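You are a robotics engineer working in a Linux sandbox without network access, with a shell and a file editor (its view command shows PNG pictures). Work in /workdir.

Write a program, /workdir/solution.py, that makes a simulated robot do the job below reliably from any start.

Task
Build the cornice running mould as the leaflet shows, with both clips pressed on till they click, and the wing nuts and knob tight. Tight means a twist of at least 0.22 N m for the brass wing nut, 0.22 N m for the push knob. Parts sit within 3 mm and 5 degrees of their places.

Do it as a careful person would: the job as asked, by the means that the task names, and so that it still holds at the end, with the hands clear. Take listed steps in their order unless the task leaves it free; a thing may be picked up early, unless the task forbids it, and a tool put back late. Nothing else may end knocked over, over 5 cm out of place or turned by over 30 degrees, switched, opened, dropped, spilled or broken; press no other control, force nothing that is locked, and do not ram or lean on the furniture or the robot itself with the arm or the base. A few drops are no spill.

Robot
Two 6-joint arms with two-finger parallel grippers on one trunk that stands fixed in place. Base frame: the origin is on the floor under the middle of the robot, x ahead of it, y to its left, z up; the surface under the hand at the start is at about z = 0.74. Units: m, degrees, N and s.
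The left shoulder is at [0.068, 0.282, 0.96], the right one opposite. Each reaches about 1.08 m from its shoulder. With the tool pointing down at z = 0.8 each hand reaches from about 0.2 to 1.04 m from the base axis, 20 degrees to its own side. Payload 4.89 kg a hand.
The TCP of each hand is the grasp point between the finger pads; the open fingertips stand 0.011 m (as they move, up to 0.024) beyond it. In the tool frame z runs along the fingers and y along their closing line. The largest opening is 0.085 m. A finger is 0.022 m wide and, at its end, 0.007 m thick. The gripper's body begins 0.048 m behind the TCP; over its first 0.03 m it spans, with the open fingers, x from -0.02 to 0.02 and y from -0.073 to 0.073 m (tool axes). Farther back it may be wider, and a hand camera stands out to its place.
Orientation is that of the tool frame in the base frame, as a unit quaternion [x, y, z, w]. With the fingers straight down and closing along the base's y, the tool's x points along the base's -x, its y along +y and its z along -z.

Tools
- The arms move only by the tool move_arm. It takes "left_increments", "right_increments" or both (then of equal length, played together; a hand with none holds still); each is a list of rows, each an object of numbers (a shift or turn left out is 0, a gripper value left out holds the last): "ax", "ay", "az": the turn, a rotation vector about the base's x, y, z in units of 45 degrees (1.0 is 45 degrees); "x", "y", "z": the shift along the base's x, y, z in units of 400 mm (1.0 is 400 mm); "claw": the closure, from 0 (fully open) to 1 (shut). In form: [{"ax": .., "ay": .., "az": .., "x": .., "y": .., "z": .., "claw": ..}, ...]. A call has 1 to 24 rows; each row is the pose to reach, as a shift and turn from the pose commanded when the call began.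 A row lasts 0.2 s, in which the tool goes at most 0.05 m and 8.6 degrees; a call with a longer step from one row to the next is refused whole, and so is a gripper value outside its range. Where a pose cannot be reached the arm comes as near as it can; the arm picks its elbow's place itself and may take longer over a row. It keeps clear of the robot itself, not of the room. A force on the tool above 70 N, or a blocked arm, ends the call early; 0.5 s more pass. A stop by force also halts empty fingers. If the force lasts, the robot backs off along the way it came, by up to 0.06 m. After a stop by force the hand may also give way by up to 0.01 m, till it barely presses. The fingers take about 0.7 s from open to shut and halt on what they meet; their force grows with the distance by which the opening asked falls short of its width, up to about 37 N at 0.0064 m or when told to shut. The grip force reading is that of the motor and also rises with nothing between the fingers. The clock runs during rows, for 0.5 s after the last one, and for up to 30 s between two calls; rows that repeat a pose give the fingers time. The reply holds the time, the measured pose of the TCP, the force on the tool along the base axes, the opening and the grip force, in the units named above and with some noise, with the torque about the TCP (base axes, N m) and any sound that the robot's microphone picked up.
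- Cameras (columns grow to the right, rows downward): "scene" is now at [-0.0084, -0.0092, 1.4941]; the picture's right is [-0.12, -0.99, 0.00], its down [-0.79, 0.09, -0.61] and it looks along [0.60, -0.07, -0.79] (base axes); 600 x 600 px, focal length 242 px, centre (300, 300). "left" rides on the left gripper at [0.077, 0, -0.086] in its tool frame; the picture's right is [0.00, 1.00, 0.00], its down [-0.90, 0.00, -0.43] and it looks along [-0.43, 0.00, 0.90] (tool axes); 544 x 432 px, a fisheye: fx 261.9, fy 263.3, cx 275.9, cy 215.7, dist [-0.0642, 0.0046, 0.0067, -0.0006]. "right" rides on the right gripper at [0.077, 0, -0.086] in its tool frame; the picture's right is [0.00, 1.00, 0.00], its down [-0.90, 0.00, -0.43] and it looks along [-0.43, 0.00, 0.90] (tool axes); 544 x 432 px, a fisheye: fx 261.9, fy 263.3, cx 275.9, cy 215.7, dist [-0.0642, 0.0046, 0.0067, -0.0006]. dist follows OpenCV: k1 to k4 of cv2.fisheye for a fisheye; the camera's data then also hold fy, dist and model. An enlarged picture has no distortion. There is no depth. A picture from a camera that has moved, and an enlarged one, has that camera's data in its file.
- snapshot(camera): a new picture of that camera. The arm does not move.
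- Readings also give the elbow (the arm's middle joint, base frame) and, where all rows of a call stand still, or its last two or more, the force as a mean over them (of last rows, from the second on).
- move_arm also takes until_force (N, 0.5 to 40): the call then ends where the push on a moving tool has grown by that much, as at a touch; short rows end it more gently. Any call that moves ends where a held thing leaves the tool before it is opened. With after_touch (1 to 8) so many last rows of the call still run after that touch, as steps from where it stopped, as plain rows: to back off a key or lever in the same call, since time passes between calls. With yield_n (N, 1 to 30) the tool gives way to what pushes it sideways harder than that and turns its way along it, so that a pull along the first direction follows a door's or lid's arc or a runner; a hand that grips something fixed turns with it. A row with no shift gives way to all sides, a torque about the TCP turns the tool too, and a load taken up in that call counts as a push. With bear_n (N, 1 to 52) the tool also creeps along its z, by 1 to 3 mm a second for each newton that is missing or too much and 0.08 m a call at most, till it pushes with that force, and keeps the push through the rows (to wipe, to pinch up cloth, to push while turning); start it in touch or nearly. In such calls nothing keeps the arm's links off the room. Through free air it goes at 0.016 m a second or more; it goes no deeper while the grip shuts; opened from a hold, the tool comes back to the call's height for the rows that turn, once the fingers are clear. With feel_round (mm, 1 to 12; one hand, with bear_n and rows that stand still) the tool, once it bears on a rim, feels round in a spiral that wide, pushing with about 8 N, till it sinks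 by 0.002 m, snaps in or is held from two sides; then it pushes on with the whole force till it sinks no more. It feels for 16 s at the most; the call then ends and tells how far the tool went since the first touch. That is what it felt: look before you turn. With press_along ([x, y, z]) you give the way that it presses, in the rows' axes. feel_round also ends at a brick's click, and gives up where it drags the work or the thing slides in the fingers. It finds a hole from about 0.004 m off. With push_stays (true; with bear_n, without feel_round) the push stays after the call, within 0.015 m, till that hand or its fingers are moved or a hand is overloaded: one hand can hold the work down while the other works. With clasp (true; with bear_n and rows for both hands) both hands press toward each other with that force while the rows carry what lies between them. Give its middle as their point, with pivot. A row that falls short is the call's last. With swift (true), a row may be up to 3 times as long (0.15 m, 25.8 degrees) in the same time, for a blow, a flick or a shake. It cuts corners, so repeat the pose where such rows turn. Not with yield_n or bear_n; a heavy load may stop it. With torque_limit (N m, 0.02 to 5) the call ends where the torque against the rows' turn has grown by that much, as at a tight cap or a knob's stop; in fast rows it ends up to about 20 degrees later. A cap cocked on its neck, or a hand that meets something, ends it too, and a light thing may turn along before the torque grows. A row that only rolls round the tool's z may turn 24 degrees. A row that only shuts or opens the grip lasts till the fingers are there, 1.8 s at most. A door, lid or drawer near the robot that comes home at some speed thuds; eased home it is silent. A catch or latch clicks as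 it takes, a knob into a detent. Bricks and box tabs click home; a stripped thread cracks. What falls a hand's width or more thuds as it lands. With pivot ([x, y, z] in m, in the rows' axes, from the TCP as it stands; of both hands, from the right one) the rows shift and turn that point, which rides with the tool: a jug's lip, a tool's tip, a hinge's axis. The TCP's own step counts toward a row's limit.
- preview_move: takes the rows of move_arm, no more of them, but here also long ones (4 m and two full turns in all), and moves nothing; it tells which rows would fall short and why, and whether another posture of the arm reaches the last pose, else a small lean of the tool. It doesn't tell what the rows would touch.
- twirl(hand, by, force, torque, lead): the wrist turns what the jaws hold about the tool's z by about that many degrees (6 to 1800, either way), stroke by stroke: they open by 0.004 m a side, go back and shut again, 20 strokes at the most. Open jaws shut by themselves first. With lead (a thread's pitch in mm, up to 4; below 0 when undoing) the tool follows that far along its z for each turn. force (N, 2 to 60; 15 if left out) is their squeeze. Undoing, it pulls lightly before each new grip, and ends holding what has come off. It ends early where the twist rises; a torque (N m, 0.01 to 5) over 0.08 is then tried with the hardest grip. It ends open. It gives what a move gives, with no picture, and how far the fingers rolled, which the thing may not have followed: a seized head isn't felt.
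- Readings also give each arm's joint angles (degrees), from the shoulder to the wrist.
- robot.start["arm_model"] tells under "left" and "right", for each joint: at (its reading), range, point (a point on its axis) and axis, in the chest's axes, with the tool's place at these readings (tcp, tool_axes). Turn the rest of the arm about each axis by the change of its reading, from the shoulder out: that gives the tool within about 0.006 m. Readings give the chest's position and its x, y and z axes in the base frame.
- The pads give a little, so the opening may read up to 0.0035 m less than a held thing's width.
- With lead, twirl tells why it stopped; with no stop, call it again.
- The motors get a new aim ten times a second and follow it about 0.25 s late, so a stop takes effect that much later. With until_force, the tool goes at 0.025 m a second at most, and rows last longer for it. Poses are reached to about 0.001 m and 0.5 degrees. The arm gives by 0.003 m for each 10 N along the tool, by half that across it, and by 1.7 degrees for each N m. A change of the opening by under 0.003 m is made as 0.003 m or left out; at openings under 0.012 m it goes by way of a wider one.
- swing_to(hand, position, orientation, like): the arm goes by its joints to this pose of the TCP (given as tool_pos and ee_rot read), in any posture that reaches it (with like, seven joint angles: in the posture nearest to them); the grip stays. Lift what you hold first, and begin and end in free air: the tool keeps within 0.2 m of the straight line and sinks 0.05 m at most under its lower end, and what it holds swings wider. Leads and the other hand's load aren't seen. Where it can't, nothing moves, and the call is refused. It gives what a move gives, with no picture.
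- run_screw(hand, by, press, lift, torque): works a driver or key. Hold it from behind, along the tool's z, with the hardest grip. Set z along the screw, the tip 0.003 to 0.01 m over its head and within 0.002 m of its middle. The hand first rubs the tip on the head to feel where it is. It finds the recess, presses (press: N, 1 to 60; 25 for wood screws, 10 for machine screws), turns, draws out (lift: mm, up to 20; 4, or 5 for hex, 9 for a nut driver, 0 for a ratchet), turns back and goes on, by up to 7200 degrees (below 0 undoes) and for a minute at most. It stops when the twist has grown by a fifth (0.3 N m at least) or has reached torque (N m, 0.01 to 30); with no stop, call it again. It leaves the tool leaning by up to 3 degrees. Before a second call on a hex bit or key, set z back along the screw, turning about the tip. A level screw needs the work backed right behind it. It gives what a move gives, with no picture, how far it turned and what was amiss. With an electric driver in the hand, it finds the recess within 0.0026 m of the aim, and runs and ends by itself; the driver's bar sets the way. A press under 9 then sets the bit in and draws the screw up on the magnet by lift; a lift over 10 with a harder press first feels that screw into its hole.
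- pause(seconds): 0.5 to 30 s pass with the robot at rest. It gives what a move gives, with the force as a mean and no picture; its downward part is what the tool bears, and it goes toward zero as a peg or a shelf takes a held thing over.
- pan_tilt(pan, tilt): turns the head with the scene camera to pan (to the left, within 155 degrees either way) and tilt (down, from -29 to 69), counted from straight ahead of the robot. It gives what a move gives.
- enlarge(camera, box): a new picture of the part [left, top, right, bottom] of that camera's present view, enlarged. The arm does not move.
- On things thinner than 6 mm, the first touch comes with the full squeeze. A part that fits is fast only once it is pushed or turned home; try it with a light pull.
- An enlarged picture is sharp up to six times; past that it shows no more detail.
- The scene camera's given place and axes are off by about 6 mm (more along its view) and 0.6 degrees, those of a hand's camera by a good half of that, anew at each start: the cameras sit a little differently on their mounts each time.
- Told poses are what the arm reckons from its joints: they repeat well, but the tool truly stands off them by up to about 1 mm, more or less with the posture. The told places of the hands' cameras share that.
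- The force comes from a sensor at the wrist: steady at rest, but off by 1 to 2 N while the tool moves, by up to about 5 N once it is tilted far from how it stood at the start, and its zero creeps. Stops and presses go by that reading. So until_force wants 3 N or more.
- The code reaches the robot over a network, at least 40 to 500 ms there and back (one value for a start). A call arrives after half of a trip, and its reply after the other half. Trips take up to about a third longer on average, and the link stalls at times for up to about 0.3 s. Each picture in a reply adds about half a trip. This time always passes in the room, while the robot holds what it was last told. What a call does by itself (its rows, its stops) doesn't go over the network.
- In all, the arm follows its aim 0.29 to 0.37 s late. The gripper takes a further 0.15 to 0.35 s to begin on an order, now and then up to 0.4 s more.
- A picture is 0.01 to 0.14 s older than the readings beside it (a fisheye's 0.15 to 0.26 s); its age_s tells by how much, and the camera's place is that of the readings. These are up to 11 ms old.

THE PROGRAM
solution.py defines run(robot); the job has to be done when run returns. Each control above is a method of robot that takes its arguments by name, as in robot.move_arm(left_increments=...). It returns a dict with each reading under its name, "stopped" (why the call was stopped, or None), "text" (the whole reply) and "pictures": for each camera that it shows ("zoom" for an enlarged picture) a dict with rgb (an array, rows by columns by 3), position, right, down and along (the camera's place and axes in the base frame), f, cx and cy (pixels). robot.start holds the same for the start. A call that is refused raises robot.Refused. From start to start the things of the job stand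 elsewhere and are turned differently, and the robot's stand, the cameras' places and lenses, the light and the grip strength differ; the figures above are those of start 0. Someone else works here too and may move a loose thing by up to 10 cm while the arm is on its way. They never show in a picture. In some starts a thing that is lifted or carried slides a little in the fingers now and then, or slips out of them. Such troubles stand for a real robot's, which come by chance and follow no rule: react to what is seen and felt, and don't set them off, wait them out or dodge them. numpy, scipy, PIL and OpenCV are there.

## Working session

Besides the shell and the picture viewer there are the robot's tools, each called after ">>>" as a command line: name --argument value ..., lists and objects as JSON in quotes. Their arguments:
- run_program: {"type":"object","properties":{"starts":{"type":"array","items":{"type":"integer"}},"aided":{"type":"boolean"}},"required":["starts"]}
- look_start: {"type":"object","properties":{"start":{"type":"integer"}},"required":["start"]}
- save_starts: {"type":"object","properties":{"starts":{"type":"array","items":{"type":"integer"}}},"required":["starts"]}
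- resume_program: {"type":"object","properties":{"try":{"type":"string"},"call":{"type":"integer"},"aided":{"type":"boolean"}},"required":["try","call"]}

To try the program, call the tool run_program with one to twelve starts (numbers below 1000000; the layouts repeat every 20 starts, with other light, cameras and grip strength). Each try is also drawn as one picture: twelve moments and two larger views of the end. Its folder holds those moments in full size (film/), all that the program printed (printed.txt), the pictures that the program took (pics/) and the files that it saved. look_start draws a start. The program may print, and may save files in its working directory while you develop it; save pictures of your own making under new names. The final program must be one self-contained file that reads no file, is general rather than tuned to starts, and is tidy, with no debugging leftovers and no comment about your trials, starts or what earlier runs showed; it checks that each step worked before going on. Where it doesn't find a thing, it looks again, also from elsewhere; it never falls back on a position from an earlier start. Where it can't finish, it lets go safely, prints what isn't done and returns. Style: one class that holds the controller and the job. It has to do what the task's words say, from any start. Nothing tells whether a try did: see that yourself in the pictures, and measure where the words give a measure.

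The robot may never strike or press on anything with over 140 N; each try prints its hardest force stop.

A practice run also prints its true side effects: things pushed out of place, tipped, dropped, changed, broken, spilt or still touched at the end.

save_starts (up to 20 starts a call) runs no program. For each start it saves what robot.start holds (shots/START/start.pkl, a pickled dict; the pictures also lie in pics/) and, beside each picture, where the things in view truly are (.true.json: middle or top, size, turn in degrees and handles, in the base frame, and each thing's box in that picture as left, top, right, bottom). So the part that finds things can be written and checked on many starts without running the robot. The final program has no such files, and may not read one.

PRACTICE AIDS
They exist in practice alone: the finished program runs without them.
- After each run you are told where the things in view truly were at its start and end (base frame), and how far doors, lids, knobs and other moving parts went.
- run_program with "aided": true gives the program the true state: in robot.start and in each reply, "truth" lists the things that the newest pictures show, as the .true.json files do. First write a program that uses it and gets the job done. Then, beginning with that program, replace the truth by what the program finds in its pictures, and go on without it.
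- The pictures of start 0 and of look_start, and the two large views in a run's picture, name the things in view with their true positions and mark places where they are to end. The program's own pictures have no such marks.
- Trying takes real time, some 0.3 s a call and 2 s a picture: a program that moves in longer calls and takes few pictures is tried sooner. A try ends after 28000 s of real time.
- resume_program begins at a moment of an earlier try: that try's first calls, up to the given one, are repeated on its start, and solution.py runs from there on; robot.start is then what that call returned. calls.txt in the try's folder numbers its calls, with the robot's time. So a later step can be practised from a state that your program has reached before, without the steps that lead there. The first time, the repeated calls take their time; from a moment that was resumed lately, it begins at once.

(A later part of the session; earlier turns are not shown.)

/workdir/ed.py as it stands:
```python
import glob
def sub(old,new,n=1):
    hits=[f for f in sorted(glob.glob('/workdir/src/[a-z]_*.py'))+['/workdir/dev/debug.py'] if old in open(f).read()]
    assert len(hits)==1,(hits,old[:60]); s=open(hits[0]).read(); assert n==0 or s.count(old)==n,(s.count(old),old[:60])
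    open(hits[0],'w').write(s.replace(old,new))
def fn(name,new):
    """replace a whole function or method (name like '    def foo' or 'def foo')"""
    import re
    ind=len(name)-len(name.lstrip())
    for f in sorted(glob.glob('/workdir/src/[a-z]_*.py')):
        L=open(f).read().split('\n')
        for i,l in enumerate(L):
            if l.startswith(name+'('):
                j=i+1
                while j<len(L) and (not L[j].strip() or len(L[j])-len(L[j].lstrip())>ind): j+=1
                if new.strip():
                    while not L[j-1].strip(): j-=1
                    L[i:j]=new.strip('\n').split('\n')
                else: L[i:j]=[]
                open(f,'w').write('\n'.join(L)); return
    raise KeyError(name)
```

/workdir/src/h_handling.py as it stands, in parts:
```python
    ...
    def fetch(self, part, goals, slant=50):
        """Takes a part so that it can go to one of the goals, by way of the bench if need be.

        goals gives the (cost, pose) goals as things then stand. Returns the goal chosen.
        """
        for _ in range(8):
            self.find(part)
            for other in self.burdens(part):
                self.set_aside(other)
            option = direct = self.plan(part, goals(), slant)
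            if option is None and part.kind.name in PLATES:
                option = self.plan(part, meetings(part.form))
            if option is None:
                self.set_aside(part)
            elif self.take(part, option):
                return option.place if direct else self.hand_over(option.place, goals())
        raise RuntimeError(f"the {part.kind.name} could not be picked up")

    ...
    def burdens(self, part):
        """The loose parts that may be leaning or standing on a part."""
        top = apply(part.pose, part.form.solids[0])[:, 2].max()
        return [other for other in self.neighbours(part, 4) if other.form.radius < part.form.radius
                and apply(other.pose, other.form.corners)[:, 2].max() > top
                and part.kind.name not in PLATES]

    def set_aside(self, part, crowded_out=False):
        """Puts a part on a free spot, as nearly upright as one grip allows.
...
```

```bash
cd /workdir && cat src/g_looking.py src/i_job.py
```

```text
    # ------------------------------------------------------------------------ looking

    def things(self, *without):
        """The (shape, pose) of all that is known to stand on the bench."""
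        return self.rack + [(part.form, part.pose) for part in self.parts if part.pose is not None
                            and not any(part is other for other in without)]

    def heights(self, *without):
        return np.maximum(self.clutter, relief(self.things(*without)))

    def loose_parts(self):
        return [part for part in self.parts[1:] if not part.seat and part is not self.held]

    def fitted_parts(self):
        return [part for part in self.parts if part.seat]

    def view_of(self, picture, camera):
        view = moved_view(make_view(picture, camera), self.mounts[camera])
        if camera == self.hand:
            view.covers = [(hand_cover(round(self.opening())), self.tool())]
        return view

    def look(self, camera=None):
        camera = camera or self.hand
        return self.view_of(self.call("snapshot", camera=camera)["pictures"][camera], camera)

    def zoom(self, view, point, width):
        """An enlarged view of what lies around a point."""
        whole = np.array(view.rgb.shape[1::-1])
        size = width * view.focal[0] / ((point - view.pose[:3, 3]) @ view.pose[:3, 2])
        size = int(np.clip(size, 90, 400))
        left, top = np.clip(project(view, point) - size / 2, 0, whole - size).astype(int).tolist()
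        reply = self.call("enlarge", camera=view.camera, box=[left, top, left + size, top + size])
        return self.view_of(reply["pictures"]["zoom"], view.camera)

    def look_at(self, part):
        """The hand camera's whole view, and an enlarged one of a part."""
        view, middle = self.look(), apply(part.pose, part.form.middle)
        return [view, self.zoom(view, middle, 2 * part.form.radius + 50)]

    def overview(self):
        self.stand_back()
        view = self.look("scene")
        return [self.zoom(view, np.array([400, y, BENCH]), 560) for y in (300, 0, -300)] + [view]

    def look_down(self, x, y, roll=0):
        """A hand's view of a place on the bench."""
        self.use(HANDS[int(y < 0)] if abs(y) > 100 else self.hand)
        base = self.arms[self.hand].points[0, :2]
        way = np.clip((x, y), (TRUNK, -420), (570, 540)) - base
        above = on_bench(*base + unit(way) * max(length(way), 320), heading(way) + roll)
        self.travel(self.clear_of_things(shift(z=170 if roll else 210) @ above @ DOWN,
                                         FULL_OPENING), FULL_OPENING)
        return self.look()

    def sweep(self):
        """Views of the whole bench from close by, one after the other."""
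        for side in -1, 1:
            for x, y in (360, 330), (330, 110), (520, 110), (540, 360):
                yield [self.look_down(x, y * side)]

    def outlooks(self, part):
        """Groups of views: of where a part was last, of the whole bench, and from close by."""
        if part.last is not None:
            yield [self.look_down(*part.last[:2] + (30, 0))]
        yield self.overview()[:3]
        yield from self.sweep()

    def lose(self, part):
        part.last, part.pose, part.seat = apply(part.pose, part.form.middle), None, None

    def sightings(self, view, kind, fallen):
        """Where a kind of part shows: upright or, once fallen, any way up and on the mould too."""
        if kind.name == "zinc profile":
            return self.zinc_sightings(view)
        colours = colour_map(view, kind.colour) * (1 - silhouette(view, view.covers, 1))
        if kind.name == "slipper":
            return [(score, green_end_ahead(view, pose))
                    for score, pose in sightings(view, kind, kind.rests, colours, ())]
        known = self.things()[len(self.rack):]
        colours *= 1 - silhouette(view, [thing for thing in known if thing[0] is kind.form], 1)
        rests = kind.lies if fallen or "pillar" in kind.name else kind.rests[:1]
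        found = sightings(view, kind, rests, colours * (1 - silhouette(view, known, 1)), known)
        if fallen and self.site is not None and self.slipper.pose is not None:
            found += self.sightings_on_mould(view, kind, colours, known)
        return found

    def sightings_on_mould(self, view, kind, colours, known):
        """Where a kind of part shows on the slipper, a cheek block or a brace, or over its seat."""
        boards = [(20, silhouette(view, known[:1]), silhouette(view, known[1:] + view.covers, 1))]
        boards += [(apply(pose, form.corners)[:, 2].max() - BENCH, silhouette(view, [(form, pose)]),
                    silhouette(view, view.covers)) for form, pose in known
                   if form is SHAPES["cheek block"] or form is SHAPES["brace"]]
        found = []
        for level, board, hidden in boards:
            if (board > hidden).any():
                on_it = standing_out(view, board > hidden) * (cv2.dilate(board, disc(20)) > hidden)
                found += sightings(view, kind, [shift(z=level) @ rest for rest in kind.rests],
                                   colours * on_it, known[1:])
        for rise in (0, 8, self.seat.rise) * (kind.name == self.seat.name):
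            poses = [self.seat_pose(self.seat) @ shift(z=rise) @ spin for spin in self.seat.spins]
            found.append(rated(view, kind.form, poses, 4, colours, known))
        return found

    def zinc_sightings(self, view):
        """The zinc has the bench's colour: it is sought by its edges alone, along the rack."""
        slots = [at for form, at in self.things() if form is RACK or form is self.stock.form][:1]
        form, found = SHAPES["zinc profile"], []
        for slot, aside in itertools.product(slots, (-120, -90, -60, -30, 30, 60, 90, 120)):
            pose = best_match(view, form, [slot @ shift(aside)], 16)
            result = fit([view], form, pose, FLAT_PLAY, self.things(), 2, mount_play=MOUNT_PLAY)
            found.append((result.support * min(1, result.count / 100), result.pose))
        return found

    def likely_places(self, views, kind, fallen=True):
        """The (score, middle, pose) of the sightings in some views, the best first."""
        places = []
        for score, pose in (seen for view in views for seen in self.sightings(view, kind, fallen)):
            middle = apply(pose, kind.form.middle)
            on_clutter = self.site is not None and self.clutter[cells(middle)] > 60
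            places.append((score * (0.7 if on_clutter else 1), middle, pose))
        return sorted(places, key=lambda place: -place[0])

    def recognise(self, views, parts):
        """Gives a pose to those of some parts that show clearly. Tells whether all have one."""
        for kind in KINDS.values():
            missing = [part for part in parts if part.kind is kind and part.pose is None]
            for score, middle, pose in self.likely_places(views * bool(missing), kind, False):
                if missing and score > 0.55 and all(gap_to(form, at, [middle])[0] > 8
                                                    for form, at in self.things()
                                                    if form is kind.form):
                    missing.pop().pose = pose
        return all(part.pose is not None for part in parts)

    def examine(self, part, middle, pose):
        """Looks at a likely place of a part from two sides, and keeps the pose that fits best."""
        views = []
        for roll in -45, 45:
            view = self.look_down(*middle[:2], roll)
            views += [view, self.zoom(view, middle, 2 * part.form.radius + 70)]
        guesses = [guess for _, near, guess in self.likely_places(views[::2], part.kind)
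                   if length(near - middle) < 35][:6]
        best = max((measured(views, part.kind, guess, self.things()) for guess in [pose] + guesses),
                   key=evidence)
        if best.support > 0.52 and best.weakest > 0.3:
            part.pose = best.pose

    def seek_plate(self, part):
        """Looks from three sides for a lost plate, around where it was last."""
        views = [self.look_down(*part.last[:2] + aside, roll)
                 for aside, roll in (((10, -60), 50), ((-30, 0), 0), ((10, 60), -50))]
        known = self.things()[len(self.rack):]
        for spread in 40, 130, 130, 200:
            fits = [fit(views, part.form, pose, FREE_PLAY, known, 6)
                    for pose in fallen_poses(views, part.form, part.last, spread, known)]
            fits = [measured(views, part.kind, result.pose, self.things())
                    for result in sorted(fits, key=evidence)[-8:]]
            best = max((result for result in fits if not overlaps(part.form, result.pose, known)),
                       key=evidence, default=None)
            if best and best.support > 0.58 and best.weakest > 0.4:
                part.pose = best.pose
                return

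    def search(self, part):
        """Looks for a lost part from ever more sides, and at last examines unlikely places too."""
        places, tried = [], []
        for views in itertools.chain(self.outlooks(part), [[]]):
            places += self.likely_places(views, part.kind)
            least, most = (0.45, 4) if views else (0.25, 8)
            for score, middle, pose in sorted(places, key=lambda place: -place[0]):
                if part is self.slipper:
                    part.pose = pose if score > least + 0.13 else None
                elif score > least and len(tried) < most and all(
                        length(middle - other) > 25 for other in tried):
                    tried.append(middle)
                    self.examine(part, middle, pose)
                if part.pose is not None:
                    return
        raise RuntimeError(f"the {part.kind.name} is nowhere to be seen")

    def find(self, *parts):
        for part in parts:
            if part.pose is None and part.last is not None and part.kind.name in PLATES:
                self.seek_plate(part)
            if part.pose is None:
                self.search(part)

    def confirm(self, part, views, reach, least=0.55):
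        """Corrects a part's pose by some views, if it shows in them about where it should be."""
        result = fit(views, part.form, part.pose, FLAT_PLAY, self.things(part), reach,
                     mount_play=RANGE_PLAY)
        if result.support > least:
            self.shift_part(part, result.pose)
        return result.support > least

    def shift_part(self, part, pose):
        """Notes a part's new pose; what is fitted to it goes along."""
        change = pose @ inverse(part.pose)
        for other in self.fitted_parts():
            if part is self.slipper or other.seat.base == part.kind.name:
                other.pose = change @ other.pose
        part.pose = pose

    def calibrate(self, hand):
        """Finds how a hand's camera sits on its mount, by rolling the wrist over the slipper."""
        for _ in range(4):
            self.use(hand)
            x, y = np.clip(self.slipper.pose[:2, 3], (330, -180), (520, 180))
            outward = heading((x, y) - self.arms[hand].points[0, :2]) + 15 * SIDES[hand]
            views, pose, mount = [], self.slipper.pose, np.eye(4)
            for roll in -120, -40, 40, 120:
                self.travel(shift(z=155) @ on_bench(x, y, outward - roll * SIDES[hand]) @ DOWN)
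                views.append(self.look())
            for reach in 30, 6, 2:
                result = fit([moved_view(view, mount) for view in views], self.slipper.form, pose,
                             (20, 20, 0, 0, 0, 4), reach=reach, mount_play=(4, 4, 6, 0.5, 0.5, 0.5))
                pose, mount = result.pose, mount @ result.mount
            if result.weakest > 0.5:
                self.slipper.pose, self.mounts[hand] = pose, self.mounts[hand] @ mount
                return
            self.lose(self.slipper)
            self.find(self.slipper)
        raise RuntimeError("the hand cameras could not be checked against the slipper")

    def survey(self):
        """Checks the cameras, finds all parts and maps what else stands on the bench."""
        self.call("pan_tilt", pan=0, tilt=60)
        views = self.overview()
        self.recognise(views[:3], self.parts)
        self.clutter = clutter_map(views, self.things())
        self.find(self.slipper)
        for hand in HANDS:
            self.calibrate(hand)
        views = self.overview()
        mount = fit(views[:3], self.slipper.form, self.slipper.pose, (0,) * 6,
                    reach=30, mount_play=(7, 7, 10, 0.7, 0.7, 0.7)).mount
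        self.mounts["scene"] = self.mounts["scene"] @ mount
        views = [moved_view(view, mount) for view in views]
        for part in self.loose_parts():
            part.pose = None
        for outlook in itertools.chain([views[:3]], self.sweep()):
            if self.recognise(outlook, self.parts):
                break
        self.find(*self.parts)
        slots = [part.pose for part in self.parts if part.kind.name in PLATES]
        self.rack = [(RACK, shift(*slot[:3, 3] - slots[0][:3, 3]) @ slots[0]) for slot in slots]
        past_the_parts = GRID[..., 1] > max(pose[1, 3] for _, pose in self.things())
        self.clutter = np.maximum(clutter_map(views, self.things()), BRINK * past_the_parts)

    # ------------------------------------------------------------------------ fitting parts

    def seat_pose(self, seat):
        """Where a part belongs as the mould stands now. A brace spans two studs."""
        pose = (self.slipper if seat.base == "slipper" else self.stock).pose @ seat.place
        if seat.name != "brace":
            return pose
        span = (apply(self.stock.pose, STUD_Y * Y) - pose[:3, 3]) * (1, 1, 0)
        return shift(*pose[:3, 3] + span / 2) @ turn(Z, heading(span))

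    def over(self, seat, rise=0.0, across=0.0, along=0.0):
        """The tool's pose with the held part at an offset from its seat, in the mould's axes."""
        offset = self.slipper.pose[:3, :3] @ (across, along, rise)
        return shift(*offset) @ self.seat_pose(seat) @ self.spin @ inverse(self.hold)

    def watch_mould(self, views):
        """Corrects the poses of the slipper and of the stock. Tells which of them showed.

        The stock can swing a little, and slide across till the packing wedges it.
        """
        stock, shown = self.stock, ["slipper"] * int(self.confirm(self.slipper, views, 5, 0.45))
        if stock.seat:
            into = inverse(self.slipper.pose)
            pose = stock.pose @ shift(y=-(into @ stock.pose)[1, 3])
            result = fit(views, stock.form, pose, (4, 0.3, 0, 0, 0, 3), self.things(stock), 4, pose,
                         RANGE_PLAY)
            impossible = shown and self.packing.seat and abs((into @ result.pose)[0, 3]) > 2.5
            if result.support > 0.4:
                self.shift_part(stock, pose if impossible else result.pose)
                shown.append("stock")
        return shown

    def line_up(self, seat, *offset):
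        """Brings the held part to an offset from its seat, by what the hand's camera shows."""
        for _ in range(4):
            goal = self.over(seat, *offset)
            if self.feel(goal, 5, 4) > 3:
                raise RuntimeError(f"the {seat.title} met something on its way")
            views = self.look_at(self.held)
            if seat.base not in self.watch_mould(views):
                self.mould_lost = True
                raise RuntimeError("the mould is not where it was")
            self.watch_hold(views)
            if max(difference(goal, self.over(seat, *offset))) < 2:
                return self.move(self.over(seat, *offset))
        raise RuntimeError(f"the {seat.title} could not be lined up")

    def enter(self, seat, depth):
        """Feeds the held part in by a depth, trying close around where it does not go at once."""
        self.travel(self.over(seat, seat.rise + 25))
        self.line_up(seat, seat.rise + 25)
        for aside in DITHER:
            self.line_up(seat, seat.rise + 4, *aside)
            if self.feel(self.over(seat, seat.rise - depth, *aside), 6, 1.5) < 2:
                if seat.name == "brace":
                    self.watch_hold([self.look()])
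                if lean(self.held.pose) < 2.5:
                    return aside
            self.move(self.over(seat, seat.rise + 4, *aside))
        raise RuntimeError(f"the {seat.title} did not go on")

    def push_home(self, seat, across=0.0, along=0.0):
        """Slides the held part down till it bears on its seat, wiggling it where it catches."""
        for radius in 1.2, 1.8, 2.4, 2.4, 0:
            if self.rise_over(seat) > 10:
                self.feel(self.over(seat, 5, across, along), 6, 4)
            self.feel(self.over(seat, -5, across, along), 8, 1.3)
            if self.rise_over(seat) > SEATED:
                self.watch_hold(self.look_at(self.held))
            rise = self.rise_over(seat)
            if rise < SEATED:
                return
            pressed = shift(z=-2) @ self.aim[self.hand]
            self.follow([shift(*radius * turn(Z, angle)[:3, 0]) @ pressed
                         for angle in range(0, 720, 45)] + [shift(z=2) @ pressed])
        raise RuntimeError(f"the {seat.title} did not go home")

    def rise_over(self, seat):
        """How far the held part's middle stands above its place."""
        middle = self.held.form.middle
        return apply(self.held.pose, middle)[2] - apply(self.seat_pose(seat), middle)[2]

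    def slip_on(self, seat):
        self.push_home(seat, *self.enter(seat, 16))

    def slot_stock(self, seat):
        self.travel(self.over(seat, 60, 5))
        self.line_up(seat, 60, 5)
        self.straddle(seat, 2, 5)
        self.move(self.over(seat, 5, 0.2))
        self.push_home(seat, 0.2)

    def straddle(self, seat, across, rise):
        """Lowers a plate's notch over the slipper, down to a rise."""
        for along in 0, 0, 1.5, -1.5, 3, -3:
            self.line_up(seat, seat.rise + 5, across, along)
            if self.feel(self.over(seat, rise, across, along), 6, 1.5) < 2:
                return
            self.move(self.over(seat, seat.rise + 5, across, along))
        raise RuntimeError(f"the {seat.title} did not go over the slipper")

    def slot_zinc(self, seat):
        """No finger fits beside the stock, so the zinc slides the last bit by its own weight."""
        self.travel(self.over(seat, 100, 4))
        self.line_up(seat, 100, 4)
        self.line_up(seat, 28, 4)
        self.move(self.over(seat, 26, 1.2))
        self.feel(self.over(seat, 0, 1.2), 4, 1.3)
        self.move(shift(z=1) @ self.aim[self.hand])

    def slot_packing(self, seat):
        """The packing sweeps the zinc and the stock against the far cheek on its way in."""
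        self.travel(self.over(seat, 92, 18))
        self.line_up(seat, 92, 18)
        self.line_up(seat, 45, 18)
        for across in -0.3, -1.2, -2.2, -3.5:
            self.move(self.over(seat, 44, across), stride=2)
            if self.feel(self.over(seat, 30, across), 7, 1.5) < 2:
                self.line_up(seat, 18)
                self.feel(self.over(seat, -3), 7, 1.3)
                return self.move(shift(z=1) @ self.aim[self.hand])
        raise RuntimeError("the packing piece did not go between the zinc and the cheek block")

    def press_clip(self, seat):
        """The clip goes on canted, so that its lower leg draws the zinc against the stock."""
        def canted(rise, across, angle=15):
            leg = self.seat_pose(seat) @ shift(8 + across, 0, rise)
            return leg @ turn(Y, angle) @ inverse(leg) @ self.over(seat, rise, across)

        self.travel(self.over(seat, seat.rise + 25))
        self.line_up(seat, seat.rise + 25)
        self.sounds = ""
        for across in -1.5, -0.7, -2.3:
            self.line_up(seat, seat.rise + 5)
            self.move(canted(seat.rise + 3, 5))
            rise = seat.rise - 5.8 + self.feel(canted(seat.rise - 7, 5), 3, 1)
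            self.move(canted(rise, 5))
            self.move(canted(rise, across), 1.5)
            self.follow([canted(rise, across, angle) for angle in range(12, -1, -3)])
            if self.feel(self.over(seat, rise - 6, across / 3), 8, 1) < 2:
                self.feel(self.over(seat, -12), PRESS, 1.3)
                eased = shift(z=self.tool()[2, 3] - self.aim[self.hand][2, 3])
                return self.move(eased @ self.aim[self.hand])
            self.move(self.over(seat, seat.rise + 5, across))
        raise RuntimeError(f"the {seat.title} did not go on")

    def square_stock(self):
        """Swings the stock square to the slipper, by shutting the fingers on its outer clip."""
        def pinch(yaw):
            return self.slipper.pose @ shift(1.7, 168, 100) @ turn(Z, yaw) @ DOWN

        end = self.handiest([SimpleNamespace(cost=0, tool=pinch(yaw), yaw=yaw)
                             for yaw in (90, -90)])
        if end:
            self.travel(shift(z=70) @ end.tool, 45)
            if "slipper" in self.watch_mould([self.look()]) and self.feel(pinch(end.yaw), 5, 4) < 2:
                self.play([self.aim[self.hand]], 0)
                self.release(45)
                self.shift_part(self.stock, self.seat_pose(self.stock.seat))

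    def start_nut(self, seat):
        """Lets a nut or the knob down over the plain end of its stud, as far as the thread."""
        self.feel(self.over(seat, 0, *self.enter(seat, 5)), 4, 1.3)

    def place(self, seat):
        """Fetches a part and leaves it on its seat, with the fingers still round it."""
        self.clear_site(seat.name)
        if seat.name == "brace":
            self.square_stock()
        part = min((part for part in self.loose_parts() if part.kind.name == seat.name),
                   key=lambda part: difference(part.pose, self.slipper.pose)[0])
        goal = shift(z=22 * (seat.name in PLATES[1:])) @ self.seat_pose(seat)
        end = self.fetch(part, lambda: [(0, goal @ spin) for spin in seat.spins], slant=3)
        self.spin = inverse(goal) @ end.pose
        {"stock": self.slot_stock, "zinc profile": self.slot_zinc, "clip": self.press_clip,
         "packing piece": self.slot_packing, "wing nut": self.start_nut,
         "knob": self.start_nut}.get(seat.name, self.slip_on)(seat)
        self.release(self.width + 5 if seat.name in PLATES[1:] else end.opening)
        if seat.name not in NUTS:
            part.pose = self.seat_pose(seat) @ self.spin
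        part.seat, part.turned = seat, 0
        return part

    # ------------------------------------------------------------------------ making fast

    def tamp(self, part, force):
        """Presses on a part with the shut fingertips. Gives how far it stands above its place."""
        top = apply(self.seat_pose(part.seat), Z * part.form.corners[:, 2].max())
        touch = self.aim[self.hand].copy()
        touch[:3, 3] = top + Z * fingertip(0)
        self.travel(shift(z=35) @ touch)
        self.play([self.aim[self.hand]], 0)
        proud = self.feel(shift(z=15) @ touch, 5, 4) + 15
        if proud < 17:
            proud = self.feel(shift(z=-15) @ touch, force, 1.5) - 15
        self.move(shift(z=35) @ touch)
        self.release(50)
        return proud

    def settle_plate(self, part):
        proud = self.tamp(part, 6)
        if abs(proud) > SEATED:
            part.seat, part.pose = None, shift(z=proud) @ part.pose
            raise RuntimeError(f"the {part.kind.name} did not slide home")

    def snap_clip(self, part):
        """A clip that has not clicked between the fingers is pressed on its back."""
        if "snap" not in self.sounds:
            proud = self.tamp(part, 1.5 * PRESS)
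            if "snap" not in self.sounds and abs(proud) > SEATED:
                part.seat, part.pose = None, shift(z=proud) @ part.pose
                raise RuntimeError("the clip did not click")

    def regrip(self, part):
        """Grips a nut afresh, with the wrist rolled back. Gives the idle torque reading."""
        grip = part.pose @ turn(part.kind.grips[0][1]) @ DOWN
        height = self.seat_pose(part.seat)[2, 3] + NUTS[part.kind.name]
        middle = (shift(*part.pose[:2, 3], height)
                  @ turn(Z, heading(-grip[:3, 0]) + self.roll(grip)) @ DOWN)
        start = (self.roll(grip) + STROKE) % part.kind.repeat - STROKE
        if self.opening() < 52:
            self.release(56)
        if self.tool()[2, 3] > height + 15:
            self.travel(middle @ turn(Z, start), 56)
        roll = self.roll(self.aim[self.hand])
        self.follow([middle @ turn(Z, angle) for angle in (roll, *steps(roll, start, 22))])
        idle = self.twist()
        self.play([self.aim[self.hand]], 0)
        if self.opening() < 12:
            self.lose(part)
            raise RuntimeError(f"the {part.kind.name} came off its stud")
        return idle

    def wind(self, part, angles, **options):
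        """Turns a gripped nut on through some angles. Tells whether the hand was stopped."""
        aim, start = self.aim[self.hand], self.roll(self.tool())
        helix = [aim @ turn(Z, angle) @ shift(z=LEAD * angle / 360) for angle in angles]
        stopped = self.play(helix, **options)
        angle = self.roll(self.tool()) - start
        part.pose, part.turned = part.pose @ turn(Z, -angle), part.turned + angle
        return stopped

    def tighten(self, part):
        """Runs a nut down by long strokes, then by small steps till it holds the full twist."""
        snug = False
        for _ in range(28):
            idle = self.regrip(part)
            room = STROKE - self.roll(self.tool())
            if not snug:
                snug = self.wind(part, steps(0, room, 12), torque_limit=0.12)
                continue
            for angle in np.arange(0, room, 3):
                self.wind(part, [3, 3])
                if self.twist() - idle > TWIST:
                    self.release(56)
                    if part.turned < 1100:
                        raise RuntimeError(f"the {part.seat.title} jammed on its thread")
                    part.pose[2, 3] = self.seat_pose(part.seat)[2, 3]
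                    return
                snug = angle < 45 or self.twist() - idle > 0.09
                if not snug:
                    break
        raise RuntimeError(f"the {part.seat.title} did not come tight")

    def inspect(self, part):
        """Lifts the hand off a fitted part and looks whether that has stayed in its place."""
        for roll in 0, -60 * np.sign(self.roll(self.tool())):
            self.move(shift(z=50) @ self.aim[self.hand] @ turn(Z, roll))
            views = [self.look()]
            self.watch_mould(views)
            if self.confirm(part, views, 2, 0.4):
                return
        place = apply(part.pose, part.form.middle)
        if any(score > 0.62 and length(middle - place) > 15
               for score, middle, _ in self.likely_places(self.overview()[:3], part.kind)):
            self.lose(part)
            raise RuntimeError(f"the {part.kind.name} has not stayed in its place")

    # ------------------------------------------------------------------------ the job

    def find_mould(self):
        """Looks for the slipper afresh; what is fitted to it has gone along."""
        was, self.slipper.pose = self.slipper.pose, None
        try:
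            self.find(self.slipper)
        finally:
            pose, self.slipper.pose = self.slipper.pose, was
        self.shift_part(self.slipper, pose)
        self.mould_lost = False

    def fit_part(self, seat):
        self.seat = seat
        if self.mould_lost:
            self.find_mould()
        if not self.stock.seat and max(difference(self.slipper.pose, self.site)) > 12:
            self.set_out()
        part = next((part for part in self.parts if part.seat is seat), None) or self.place(seat)
        if seat.name in PLATES[1:]:
            self.settle_plate(part)
        elif seat.name == "clip":
            self.snap_clip(part)
        elif seat.name in NUTS:
            self.tighten(part)
        self.inspect(part)

    def attempt(self, step, *arguments):
        """Tries a step a few times. Tells whether it was done."""
        for _ in range(8):
            try:
                step(*arguments)
                return True
            except (RuntimeError, self.robot.Refused) as trouble:
                print(f"Setback: {trouble}.")
                self.let_go()
        return False

    def build(self):
        pending = list(SEATS)
        if self.attempt(self.survey) and self.attempt(self.set_out):
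            while pending and self.attempt(self.fit_part, pending[0]):
                pending.pop(0)
        self.attempt(self.stand_back)
        if pending:
            print("Not done:", ", ".join(seat.title for seat in pending))
        else:
            print("The mould is built.")


def run(robot):
    MouldBuilder(robot).build()
```

```bash
cd /workdir && ls runs/037_start84 | head; grep -c . runs/037_start84/dev.txt; grep -n "recursion" runs/037_start84/*.txt | head -3 | cut -c1-200; grep -n "@" runs/037_start84/dev.txt | cut -c1-150 | tail -12
```

```text
calls.txt
dev.txt
film
film.png
log.pkl
pics
printed.txt
solution.py
state_1572.pkl
state_33.pkl
11148
4632:[900 2510s] @ Setback: the wing nut is nowhere to be seen.
5400:[979 2901s] @ Setback: the wing nut is nowhere to be seen.
5576:[1020 3103s] @found E[354, 181, 8] t90 T[270, 64, 10] y178.0 t0
5718:[1054 3275s] @found E[384, 178, 11] t32 T[270, 64, 10] y178.0 t0
6650:[1133 3658s] @ Setback: the wing nut is nowhere to be seen.
7452:[1214 4063s] @ Setback: the wing nut is nowhere to be seen.
8005:[1274 4360s] @found E[348, 172, 8] t90 T[270, 64, 10] y178.0 t0
8580:[1335 4644s] @found E[375, 173, 8] t142 T[270, 64, 10] y178.0 t0
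9451:[1415 5020s] @ Setback: the wing nut is nowhere to be seen.
10234:[1493 5391s] @ Setback: the wing nut is nowhere to be seen.
11130:[1570 5783s] @ Setback: the wing nut is nowhere to be seen.
11133:[1572 5805s] @DONE wing nut False 869
```

```bash
cd /workdir && cat dev/nuts.py; cat build.py; grep -n "def flattest_pick" -A14 src/e_room.py
```

```text
TO_DROP = ['wing nut'] * 9
def truth_of(s, part, near):
    T = [t for t in s.robot.snapshot(camera=s.hand)['truth'] if KIND.get(t['name']) == part.kind.name]
    if not T: return '?'
    t = min(T, key=lambda t: length(1000 * np.array(t['centre']) - near))
    return f"T{(1000 * np.array(t['centre']) - (0, 0, 740)).round().astype(int).tolist()} y{t['yaw']} t{t['tilt']}"
def mid(p): return apply(p.pose, p.form.middle) if p.pose is not None else p.last
def est(p): return 'None' if p.pose is None else f"E{(mid(p) - (0, 0, 740)).round().astype(int).tolist()} t{lean(p.pose):.0f}"
_search = Dev.search
def _s2(s, part):
    _search(s, part); log('@found', est(part), truth_of(s, part, mid(part)))
Dev.search = _s2
_rr = MouldBuilder.reach_round
def _rr2(s, part, option):
    g = option.grip; log('@grip', est(part), truth_of(s, part, mid(part)), f"w{option.width} lean{lean(part.pose @ g @ DOWN):.0f} z{g[:3, 2].round(1)} tip{apply(g, Z * fingertip(option.width)).round()} -> t{lean(option.place.pose):.0f}")
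    _rr(s, part, option)
Dev.reach_round = _rr2
import builtins
def print(*a, **k):
    if 'file' in k or not str(a[0]).startswith('Setback'): builtins.print(*a, **k)
    else: log('@', *a)
def _build(s):
    s.survey(); s.site = s.slipper.pose; s.save('x'); rng = np.random.default_rng()
    def up(part):
        end = s.fetch(part, lambda: s.spots(part, part.kind.rests[0]), slant=3)
        s.travel(shift(z=rng.uniform(40, 110)) @ end.tool); s.watch_hold([s.look()])
        s.move(s.aim[s.hand] @ turn((X, Y)[rng.integers(2)], rng.uniform(-25, 25)))
    for name in TO_DROP:
        part = [p for p in s.parts if p.kind.name == name][0]; n = s.ncall
        ok = s.attempt(up, part); log('@DONE', name, ok, s.ncall - n)
        if not ok: break
        s.release(85); s.lose(part)
    raise KeyboardInterrupt
Dev.build = _build
"""build.py [final] [stop=TITLE] [resume=runs/X/state_N.pkl] [extra=file]"""
import sys,glob
o=dict(a.split('=',1) if '=' in a else (a,1) for a in sys.argv[1:])
s=''.join(open(f).read() for f in sorted(glob.glob('/workdir/src/[a-z]_*.py')))
if 'final' not in o:
    d=open('/workdir/dev/debug.py').read()
    if 'extra' in o: d=d.replace('#EXTRA',open(o['extra']).read())
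    import pickle; arm=pickle.dumps(pickle.load(open("/workdir/shots/0/start.pkl","rb"))["arm_model"])
    s+=d+f"\nARM={arm!r}\nSTOP_AT={o.get('stop')!r}\nRESUME={open(o['resume'],'rb').read() if 'resume' in o else None!r}\n"
open('/workdir/solution.py','w').write(s); compile(s,'solution.py','exec')
94:def flattest_pick(kind, pose):
95-    """How far the tool may lean to take a part. Wings close to the bench need it upright."""
96-    if kind.name == "wing nut" and 60 < lean(pose) < 135:
97-        return 10
98-    return 68 if kind.name in PLATES else 50
99-
100-
101-def between(start, end, stride, swing=8.0):
102-    """Poses in a straight line from one pose to another, without the first."""
103-    way, spin = end[:3, 3] - start[:3, 3], turn_between(start, end)
104-    count = int(max(length(way) / stride, length(spin) / swing) + 0.999) or 1
105-    axes = shift(*-start[:3, 3]) @ start
106-    return [shift(*start[:3, 3] + way * share) @ turn(spin, share) @ axes
107-            for share in np.arange(1, count + 1) / count]
108-
```

```bash
cd /workdir && grep -c "recursion" runs/037_*/dev.txt runs/037_*/printed.txt; for r in 87 88; do echo $r; grep -n "@" runs/037_start$r/dev.txt | cut -c1-150 | tail -16; done
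```

```text
runs/037_start84/dev.txt:0
runs/037_start87/dev.txt:0
runs/037_start88/dev.txt:16
runs/037_start84/printed.txt:0
runs/037_start87/printed.txt:0
runs/037_start88/printed.txt:0
87
1603:[477 1118s] @grip E[546, -194, 8] t90 T[546, -194, 8] y21.0 t90 w42 lean0 z[-0. -1. -0.] tip[-0. -9. 12.] -> t32
1703:[504 1174s] @found E[537, -165, 10] t0 T[537, -165, 10] y-48.0 t0
1709:[512 1200s] @grip E[537, -165, 10] t0 T[537, -165, 10] y-48.0 t0 w42 lean0 z[ 0.  0. -1.] tip[0. 0. 3.] -> t0
1713:[519 1216s] @DONE wing nut True 177
1785:[529 1239s] @found E[571, -138, 10] t0 T[571, -138, 10] y-64.0 t0
1791:[537 1263s] @grip E[571, -138, 10] t0 T[571, -138, 10] y-64.0 t0 w16 lean0 z[ 0.  0. -1.] tip[0. 0. 2.] -> t0
1795:[544 1280s] @DONE wing nut True 24
1883:[554 1302s] @found E[556, -164, 10] t0 T[555, -164, 10] y141.0 t0
1889:[562 1330s] @grip E[556, -164, 10] t0 T[555, -164, 10] y141.0 t0 w16 lean0 z[ 0.  0. -1.] tip[0. 0. 2.] -> t0
1893:[569 1346s] @DONE wing nut True 24
1982:[579 1368s] @found E[514, -151, 10] t0 T[514, -151, 10] y-148.0 t0
1989:[587 1396s] @grip E[515, -151, 10] t0 T[514, -151, 10] y-148.0 t0 w16 lean0 z[ 0.  0. -1.] tip[0. 0. 2.] -> t0
1993:[594 1411s] @DONE wing nut True 24
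2065:[604 1435s] @found E[537, -111, 10] t0 T[536, -111, 10] y-139.0 t0
2070:[612 1462s] @grip E[537, -111, 10] t0 T[536, -111, 10] y-139.0 t0 w16 lean0 z[ 0.  0. -1.] tip[0. 0. 2.] -> t0
2074:[619 1476s] @DONE wing nut True 24
88
33:[42 105s] @grip E[342, -146, 10] t0 T[341, -147, 10] y-5.0 t0 w16 lean15 z[-0.3  0.  -1. ] tip[-1.  0.  5.] -> t0
44:[61 135s] @grip E[502, -140, 10] t0 T[502, -141, 10] y30.0 t0 w16 lean0 z[ 0.  0. -1.] tip[0. 0. 2.] -> t0
48:[68 148s] @DONE wing nut True 35
185:[78 170s] @found E[546, -145, 8] t90 T[546, -146, 8] y-147.0 t90
1164:[468 170s] @ Setback: maximum recursion depth exceeded.
2143:[860 917s] @ Setback: maximum recursion depth exceeded.
3122:[1252 1657s] @ Setback: maximum recursion depth exceeded.
4101:[1644 2410s] @ Setback: maximum recursion depth exceeded.
5080:[2036 3129s] @ Setback: maximum recursion depth exceeded.
6059:[2428 3883s] @ Setback: maximum recursion depth exceeded.
7038:[2820 4612s] @ Setback: maximum recursion depth exceeded.
8017:[3212 5360s] @ Setback: maximum recursion depth exceeded.
8019:[3214 6142s] @DONE wing nut False 3145
```

```bash
cd /workdir && sed -n 185,200p runs/037_start88/dev.txt | cut -c1-170; echo; grep -n "@" runs/037_start84/dev.txt | cut -c1-150 | tail -22 | head -12
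```

```text
[78 170s] @found E[546, -145, 8] t90 T[546, -146, 8] y-147.0 t90
[78 170s]  plan wing nut (540.8,-136.6,8.0 y33.0 l90.0) -> None
[78 170s]  plan wing nut (540.8,-136.6,8.0 y33.0 l90.0) -> None
[80 170s]  plan wing nut (540.8,-136.6,8.0 y33.0 l90.0) -> right c10.8 w42 o64 (510.6,-143.1,30.2 y30.0 l2.0) (519.4,-138.0,28.1 y30.0 l30.0)
[80 170s]  plan wing nut (540.8,-136.6,8.0 y33.0 l90.0) -> None
[80 170s]  plan wing nut (540.8,-136.6,8.0 y33.0 l90.0) -> None
[80 170s]  plan wing nut (540.8,-136.6,8.0 y33.0 l90.0) -> None
[80 170s]  plan wing nut (540.8,-136.6,8.0 y33.0 l90.0) -> None
[82 170s]  plan wing nut (540.8,-136.6,8.0 y33.0 l90.0) -> right c10.8 w42 o64 (510.6,-143.1,30.2 y30.0 l2.0) (519.4,-138.0,28.1 y30.0 l30.0)
[82 170s]  plan wing nut (540.8,-136.6,8.0 y33.0 l90.0) -> None
[82 170s]  plan wing nut (540.8,-136.6,8.0 y33.0 l90.0) -> None
[82 170s]  plan wing nut (540.8,-136.6,8.0 y33.0 l90.0) -> None
[82 170s]  plan wing nut (540.8,-136.6,8.0 y33.0 l90.0) -> None
[84 170s]  plan wing nut (540.8,-136.6,8.0 y33.0 l90.0) -> right c10.8 w42 o64 (510.6,-143.1,30.2 y30.0 l2.0) (519.4,-138.0,28.1 y30.0 l30.0)
[84 170s]  plan wing nut (540.8,-136.6,8.0 y33.0 l90.0) -> None
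[84 170s]  plan wing nut (540.8,-136.6,8.0 y33.0 l90.0) -> None

2185:[623 1354s] @ Setback: the wing nut has turned in the fingers.
2329:[635 1383s] @found E[263, 145, 8] t123 T[264, 145, 7] y-151.0 t124
2358:[645 1419s] @grip E[263, 146, 8] t124 T[264, 145, 7] y-151.0 t124 w42 lean5 z[-0.  -0.9  0.5] tip[-0. -3. 14.] -> t90
2399:[666 1452s] @grip E[234, 125, 8] t90 T[235, 125, 8] y-149.0 t90 w42 lean0 z[-0. -1. -0.] tip[-0. -9. 12.] -> t32
2412:[675 1473s] @ Setback: the wing nut has turned in the fingers.
2476:[687 1502s] @found E[254, 94, 10] t0 T[255, 94, 10] y46.0 t0
2484:[695 1532s] @grip E[254, 94, 10] t0 T[255, 94, 10] y46.0 t0 w42 lean0 z[ 0.  0. -1.] tip[0. 0. 3.] -> t0
2494:[702 1547s] @DONE wing nut True 106
3458:[781 1920s] @ Setback: the wing nut is nowhere to be seen.
3716:[822 2123s] @found E[350, 179, 11] t30 T[270, 64, 10] y178.0 t0
4632:[900 2510s] @ Setback: the wing nut is nowhere to be seen.
5400:[979 2901s] @ Setback: the wing nut is nowhere to be seen.
```

```bash
cd /workdir && grep -h "@" runs/037_start8[47]/dev.txt | grep -A4 "@grip.* t1[78][0-9] T" | cut -c1-150; cat > tmp/e.py <<'EOF'
from ed import *
sub('''            for other in self.burdens(part):
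                self.set_aside(other)
            options = (''','''            for other in self.burdens(part):
                self.set_aside(other, crowded_out)
            options = (''')
EOF
PYTHONPATH=. python3 tmp/e.py; grep -n "def pushes" -A26 src/e_room.py; grep -n "def grips_of" -A32 src/e_room.py
```

```text
[192 409s] @grip E[238, 206, 10] t180 T[238, 205, 10] y132.0 t180 w16 lean15 z[0.3 0.  1. ] tip[ 1.  0. 16.] -> t180
[214 445s] @grip E[249, 141, 10] t180 T[250, 141, 10] y120.0 t180 w42 lean45 z[-0.  -0.7  0.7] tip[-0. -2. 14.] -> t90
[218 458s] @ Setback: the fingers did not close on the wing nut.
[239 498s] @found E[226, 137, 10] t180 T[226, 137, 10] y171.0 t180
[255 536s] @grip E[226, 137, 10] t180 T[226, 137, 10] y171.0 t180 w16 lean0 z[0. 0. 1.] tip[ 0.  0. 20.] -> t180
[292 599s] @grip E[236, 126, 10] t180 ? w42 lean45 z[-0.  -0.7  0.7] tip[-0. -2. 14.] -> t90
[295 609s] @ Setback: the fingers did not close on the wing nut.
[324 659s] @found E[203, 124, 8] t90 T[203, 124, 8] y146.0 t90
[329 689s] @ Setback: the arm did not get through.
--
[386 907s] @grip E[574, -165, 10] t180 T[574, -165, 10] y120.0 t180 w42 lean45 z[-0.  -0.7  0.7] tip[-0. -2. 14.] -> t90
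[389 919s] @ Setback: the fingers did not close on the wing nut.
[412 955s] @grip E[552, -175, 8] t90 T[552, -175, 8] y108.0 t90 w42 lean0 z[-0. -1. -0.] tip[-0. -9. 12.] -> t32
[417 968s] @ Setback: the wing nut slipped out of the fingers.
[429 998s] @found E[563, -151, 8] t90 T[562, -151, 8] y173.0 t90
142:def pushes(form, pose, heights):
143-    """The ways to set the shut fingertips behind a thing and push it, each with its cost."""
144-    corners, middle = apply(pose, form.corners), apply(pose, form.middle)
145-    outline, floor = footprint(form, pose), max(corners[:, 2].min(), BENCH)
146-    around = cv2.dilate(heights, disc(2))
147-    at_first = cv2.dilate(np.maximum(heights, relief([(form, pose)])), disc(2))
148-    off_the_bench = (heights == BRINK) | (GRID[..., 0] < BENCH_FRONT)
149-    room = room_in((heights > floor - BENCH + 0.5) | off_the_bench)
150-    for angle in range(0, 360, 15):
151-        way = turn(Z, angle)[:3, 0]
152-        rooms = np.array([room[cells(outline + way * far)].min() for far in range(0, 41, 10)])
153-        if rooms[-1] <= rooms[0]:
154-            continue
155-        for gap, yaw, tilt in itertools.product((13, 22), range(0, 360, 30), (0, 25, -25)):
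156-            behind = middle + way * (((corners - middle) @ way).min() - gap)
157-            tool = (shift(*behind[:2], floor + 3 + abs(tilt) / 5) @ turn(Z, angle + yaw) @ DOWN
158-                    @ turn(Y, tilt) @ shift(z=-fingertip(0)))
159-            points = apply(tool, hand_points(0))
160-            if headroom(at_first, points) > 0 and all(headroom(around, points + way * far) > 0
161-                                                      for far in steps(0, gap + 35, 15)):
162-                cost = sum(20 / (3 + rooms)) + (yaw % 90 > 0) + abs(tilt) / 20
163-                yield SimpleNamespace(cost=cost, tool=tool, way=way * (gap + 35))
164-
165-
166-def meetings(form):
167-    """The (cost, pose) of the places in the air where a plate can pass from hand to hand."""
168-    return [(0, shift(450, 85 * side, BENCH + 230) @ turn(X, 45 * side) @ turn(Z, yaw)
79:def grips_of(kind):
80-    """The (cost, tool's pose in the part's frame, width) of each way to take a kind of part.
81-
82-    Slanting pads hold best by their lower corners; to turn a part over they take it by their ends.
83-    """
84-    for rank, (point, across, width) in enumerate(kind.grips):
85-        for side, tilt in itertools.product((0, 180), range(-180, 180, 15)):
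86-            tips = (shift(*point) @ turn(across) @ turn(Z, side) @ DOWN @ turn(Y, tilt)
87-                    @ shift(z=-fingertip(width)))
88-            slant = abs(np.sin(np.radians(2 * tilt)))
89-            yield kind.rank_cost * rank + 0.3 * slant, tips @ shift(z=9 - 6.5 * slant), width
90-            if 15 < abs(tilt) < 50:
91-                yield kind.rank_cost * rank, tips @ shift(4.6 * np.sign(tilt), 0, 6.4), width
92-
93-
94-def flattest_pick(kind, pose):
95-    """How far the tool may lean to take a part. Wings close to the bench need it upright."""
96-    if kind.name == "wing nut" and 60 < lean(pose) < 135:
97-        return 10
98-    return 68 if kind.name in PLATES else 50
99-
100-
101-def between(start, end, stride, swing=8.0):
102-    """Poses in a straight line from one pose to another, without the first."""
103-    way, spin = end[:3, 3] - start[:3, 3], turn_between(start, end)
104-    count = int(max(length(way) / stride, length(spin) / swing) + 0.999) or 1
105-    axes = shift(*-start[:3, 3]) @ start
106-    return [shift(*start[:3, 3] + way * share) @ turn(spin, share) @ axes
107-            for share in np.arange(1, count + 1) / count]
108-
109-
110-def steps(start, end, stride):
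111-    """Evenly spaced numbers from one to another, without the first."""
```

```bash
cd /workdir && cat dev/debug.py | cut -c1-220; ls runs/037_start88/*.pkl runs/037_start87/*.pkl; sed -n '66,72p' runs/037_start88/calls.txt | cut -c1-150; grep -n "@" runs/037_start87/dev.txt | grep -B3 "386 907s" | cut -c1-140
```

```text
# ======== development only ========
import pickle, sys, time, traceback, os
np.set_printoptions(precision=1, suppress=True, linewidth=200)
cv2.setNumThreads(1)
LOG = open('dev.txt', 'w'); ME = [None]
def log(*a):
    m = ME[0]; print(f"[{m.ncall} {m.reading['clock']:.0f}s]", *a, file=LOG, flush=True)
def fmt(p): return 'None' if p is None else f"({p[0,3]:.1f},{p[1,3]:.1f},{p[2,3]-BENCH:.1f} y{heading(p[:3,0]):.1f} l{lean(p):.1f})"
NAMES = {id(f): n for n, f in SHAPES.items()}
_fit = fit; FITS = []
def fit(views, form, pose, play, others=(), reach=4.0, frame=None, mount_play=(0,) * 6):
    r = _fit(views, form, pose, play, others, reach, frame, mount_play)
    who = sys._getframe(1).f_code.co_name
    if who not in ('rated', '<listcomp>', 'seek_plate', 'zinc_sightings', '<genexpr>', 'best_face') and ME[0] is not None:
        R = np.eye(3) if frame is None else frame[:3, :3]
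        d = (apply(r.pose, form.middle) - apply(pose, form.middle)) @ R
        log(f"   fit#{len(FITS)} {who} {NAMES[id(form)]} s{r.support:.2f}/{r.weakest:.2f} n{r.count} d{d} r{turn_between(pose, r.pose) @ R}")
        FITS.append(dict(views=[(v.id, v.pose) for v in views], name=NAMES[id(form)], start=pose, pose=r.pose, play=play, reach=reach, frame=frame, mount=r.mount,
                         others=[(NAMES.get(id(f), 'rack'), p) for f, p in others]))
    return r
STATE = 'aim hand mounts rack_ clutter site mould_lost'.split()
class Dev(MouldBuilder):
    def __init__(s, robot):
        s.ncall = 0; s.views = []; ME[0] = s
        if 'arm_model' not in robot.start: robot.start['arm_model'] = pickle.loads(ARM)
        super().__init__(robot)
    def call(s, control, **kw):
        s.ncall += 1
        r = super().call(control, **kw)
        extra = {k: v for k, v in r.items() if not k.startswith(('left_', 'right_', 'chest', 'head', 'stopped', 'left joints', 'right joints')) and k not in ('text', 'clock', 'pictures', 'truth', 'stops so far')}
        opts = {k: v for k, v in kw.items() if 'increments' not in k}
        if control == 'preview_move':
            if 'short' in r['text']: log('  preview', r['text'][:200])
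        elif 'left_tool_pos' in r and (extra or r['stopped'] or control != 'move_arm' or set(opts) - {'until_force'}):
            h = s.hand
            log(f"  {control} {opts} {fmt(s.tool() @ DOWN)} F{r[h+'_wrist_force']} M{r[h+'_moment']} o{s.opening():.1f}", (r['stopped'] or '')[:150].replace('the force on the tool changed by as much as was asked; the com
        return r
    def view_of(s, picture, camera):
        v = super().view_of(picture, camera); v.id = len(s.views)
        s.views.append((dict(picture, rgb=cv2.imencode('.png', np.asarray(picture['rgb']))[1]), camera, s.tool() if camera == s.hand else None, s.opening(), v.pose, s.ncall))
        return v
    def save(s, tag):
        s.rack_ = [p for _, p in s.rack]
        st = {k: getattr(s, k, None) for k in STATE}
        st['parts'] = [(p.pose, None if p.seat is None else [i for i, x in enumerate(SEATS) if x is p.seat][0]) for p in s.parts]
        pickle.dump(st, open(f'state_{s.ncall}.pkl', 'wb'))
    def load(s, st):
        for k in STATE: setattr(s, k, st[k])
        s.rack = [(RACK, p) for p in s.rack_]
        for p, (pose, i) in zip(s.parts, st['parts']): p.pose = pose; p.seat = None if i is None else SEATS[i]
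        s.had = [p.seat for p in s.parts]
    def survey(s):
        if RESUME: return s.load(pickle.loads(RESUME))
        super().survey()
        for p in s.parts: log('  found', p.kind.name, fmt(p.pose))
        for c, m in s.mounts.items(): log('  mount', c, m[:3, 3], turn_between(np.eye(4), m))
    def fit_part(s, seat):
        if any(x is seat for x in getattr(s, 'had', ())): return
        if seat.title == STOP_AT: raise KeyboardInterrupt
        log('STEP', seat.title); s.save(seat.title)
        return super().fit_part(seat)
    def set_out(s):
        if s.stock.seat: return
        s.save('set_out'); return super().set_out()
def traced(name, show):
    def method(s, *a, **k):
        try: r = getattr(MouldBuilder, name)(s, *a, **k)
        except RuntimeError as e:
            if not getattr(e, 'told', 0): log('!!', name, e, f"o{s.opening():.1f}"); e.told = 1
            raise
        t = show(s, r, *a, **k)
        if t is not None: log(' ' + name, t)
        return r
    if hasattr(MouldBuilder, name): setattr(Dev, name, method)
traced('plan', lambda s, r, part, *a, **k: f"{part.kind.name} {fmt(part.pose)} -> " + ('None' if r is None else f"{r.hand} c{r.cost:.1f} w{r.width} o{r.pick.opening:.0f} {fmt(r.pick.tool @ DOWN)} {fmt(r.place.tool @ DOWN
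traced('take', lambda s, r, part, o: f"{part.kind.name} {r} o{s.opening():.1f}")
traced('choose_site', lambda s, r: fmt(r))
traced('shove', lambda s, r, p: p.kind.name)
traced('put_down', lambda s, r, end: fmt(end.pose))
traced('search', lambda s, r, p: f'{p.kind.name} {fmt(p.pose)}')
traced('examine', lambda s, r, p, m, pose: f'{p.kind.name} {fmt(pose)} -> {fmt(p.pose)}')
traced('line_up', lambda s, r, seat, *a: f"{a} err {s.tool()[:3,3] - s.over(seat, *a)[:3,3]}")
traced('enter', lambda s, r, *a: r)
traced('push_home', lambda s, r, seat, *a: f"short {s.rise_over(seat):.1f}")
for _n in ('follow', 'feel', 'fetch', 'set_aside', 'find', 'calibrate'):
    def _mk(name):
        def method(s, *a, **k):
            try: return getattr(MouldBuilder, name)(s, *a, **k)
            except RuntimeError as e:
                if not getattr(e, 'told', 0): log('!!', name, e, fmt(s.tool() @ DOWN), fmt(a[0][-1] @ DOWN) if name == 'follow' else ''); e.told = 1
                raise
        setattr(Dev, name, method)
    _mk(_n)
def _wind(s, part, angles, **k):
    r = MouldBuilder.wind(s, part, angles, **k)
    if len(angles) == 2: s.tw = getattr(s, 'tw', []) + [s.twist()]
    return r
Dev.wind = _wind
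traced('tighten', lambda s, r, part: f"turned {part.turned:.0f} idle {s.twist()} {s.__dict__.pop('tw', [])}")
traced('tamp', lambda s, r, part, f: f"{part.kind.name} proud {r:.1f}")
traced('start_nut', lambda s, r, seat: f"rise {s.rise_over(seat):.1f} hold {s.hold[:3,3]}")
for _n in ('inspect', 'place', 'settle_plate', 'snap_clip'): _mk(_n)
KIND = {'mould slipper':'slipper','cheek block':'cheek block','mould stock':'stock','zinc cornice profile':'zinc profile','packing piece':'packing piece','red pillar':'red pillar','green pillar':'green pillar','brace':'b
def judge(d):
    if 'truth' not in d.robot.start: return
    T = [t for t in d.robot.snapshot(camera='scene')['truth'] if t['name'] in KIND]
    P = [(KIND[t['name']], shift(*1000 * np.array(t['centre'])) @ turn(Z, t['yaw']), t['tilt']) for t in T]
    M = [p for n, p, _ in P if n == 'slipper'][0] @ shift(*-SHAPES['slipper'].middle); M[2, 3] = BENCH
    N = sorted([p[:3, 3] for n, p, _ in P if n == 'wing nut' and p[2, 3] > 840], key=lambda p: p[2])
    if len(N) == 2: M = on_bench(*((N[0] + N[1] + M[:3, 3]) / 3)[:2], heading(N[1] - N[0]))
    out = []
    for seat in SEATS:
        place = seat.place if seat.base == 'slipper' else SEATS[2].place @ seat.place
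        if seat.name == 'brace': place = shift(place[0, 3] / 2, 57.5, place[2, 3]) @ turn(Z, -45 * np.sign(place[0, 3]))
        want = place @ shift(*SHAPES[seat.name].middle); rep = KINDS[seat.name].repeat
        c = [((inverse(M) @ p)[:3, 3] - want[:3, 3], heading((inverse(M @ want) @ p)[:3, 0]), t) for n, p, t in P if n == seat.name]
        if not c: out.append(f'{seat.title} unseen'); continue
        e, y, t = min(c, key=lambda c: length(c[0])); y = 0 if seat.name in NUTS or not rep else (y + rep / 2) % rep - rep / 2
        log('TRUE', seat.title, e, f'yaw {y:.0f} tilt {t}')
        if length(e) > 2.6 or abs(y) > 3 or (min(t, 180 - t) if len(KINDS[seat.name].twins) > len(KINDS[seat.name].spins) else t) > 3: out.append(f'{seat.title} {e} y{y:.0f} t{t}')
    print('JUDGE', '; '.join(out[:2]) or 'ok')
#EXTRA
def run(robot):
    d = Dev(robot); t0 = time.process_time()
    try: d.build()
    except KeyboardInterrupt: pass
    except Exception: print(traceback.format_exc()[-900:]); log(traceback.format_exc())
    try: judge(d)
    except Exception: log(traceback.format_exc())
    log('END cpu', round(time.process_time() - t0))
    pickle.dump((d.views, FITS), open('log.pkl', 'wb')); d.save('end')
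runs/037_start87/log.pkl
runs/037_start87/state_33.pkl
runs/037_start87/state_620.pkl
runs/037_start88/log.pkl
runs/037_start88/state_3214.pkl
runs/037_start88/state_33.pkl
66 142.4 s move_arm
67 143.8 s move_arm
68 145.9 s move_arm
69 146.1 s snapshot
70 147.5 s move_arm
71 149.6 s move_arm
72 150.7 s move_arm
1004:[334 804s] @grip E[538, -155, 10] t0 T[538, -154, 10] y-75.0 t0 w42 lean0 z[ 0.  0. -1.] tip[0. 0. 3.] -> t0
1008:[341 819s] @DONE wing nut True 109
1128:[351 843s] @found E[574, -165, 10] t180 T[574, -165, 10] y120.0 t180
1207:[386 907s] @grip E[574, -165, 10] t180 T[574, -165, 10] y120.0 t180 w42 lean45 z[-0.  -0.7  0.7] tip[-0. -2. 14.] -> t90
```

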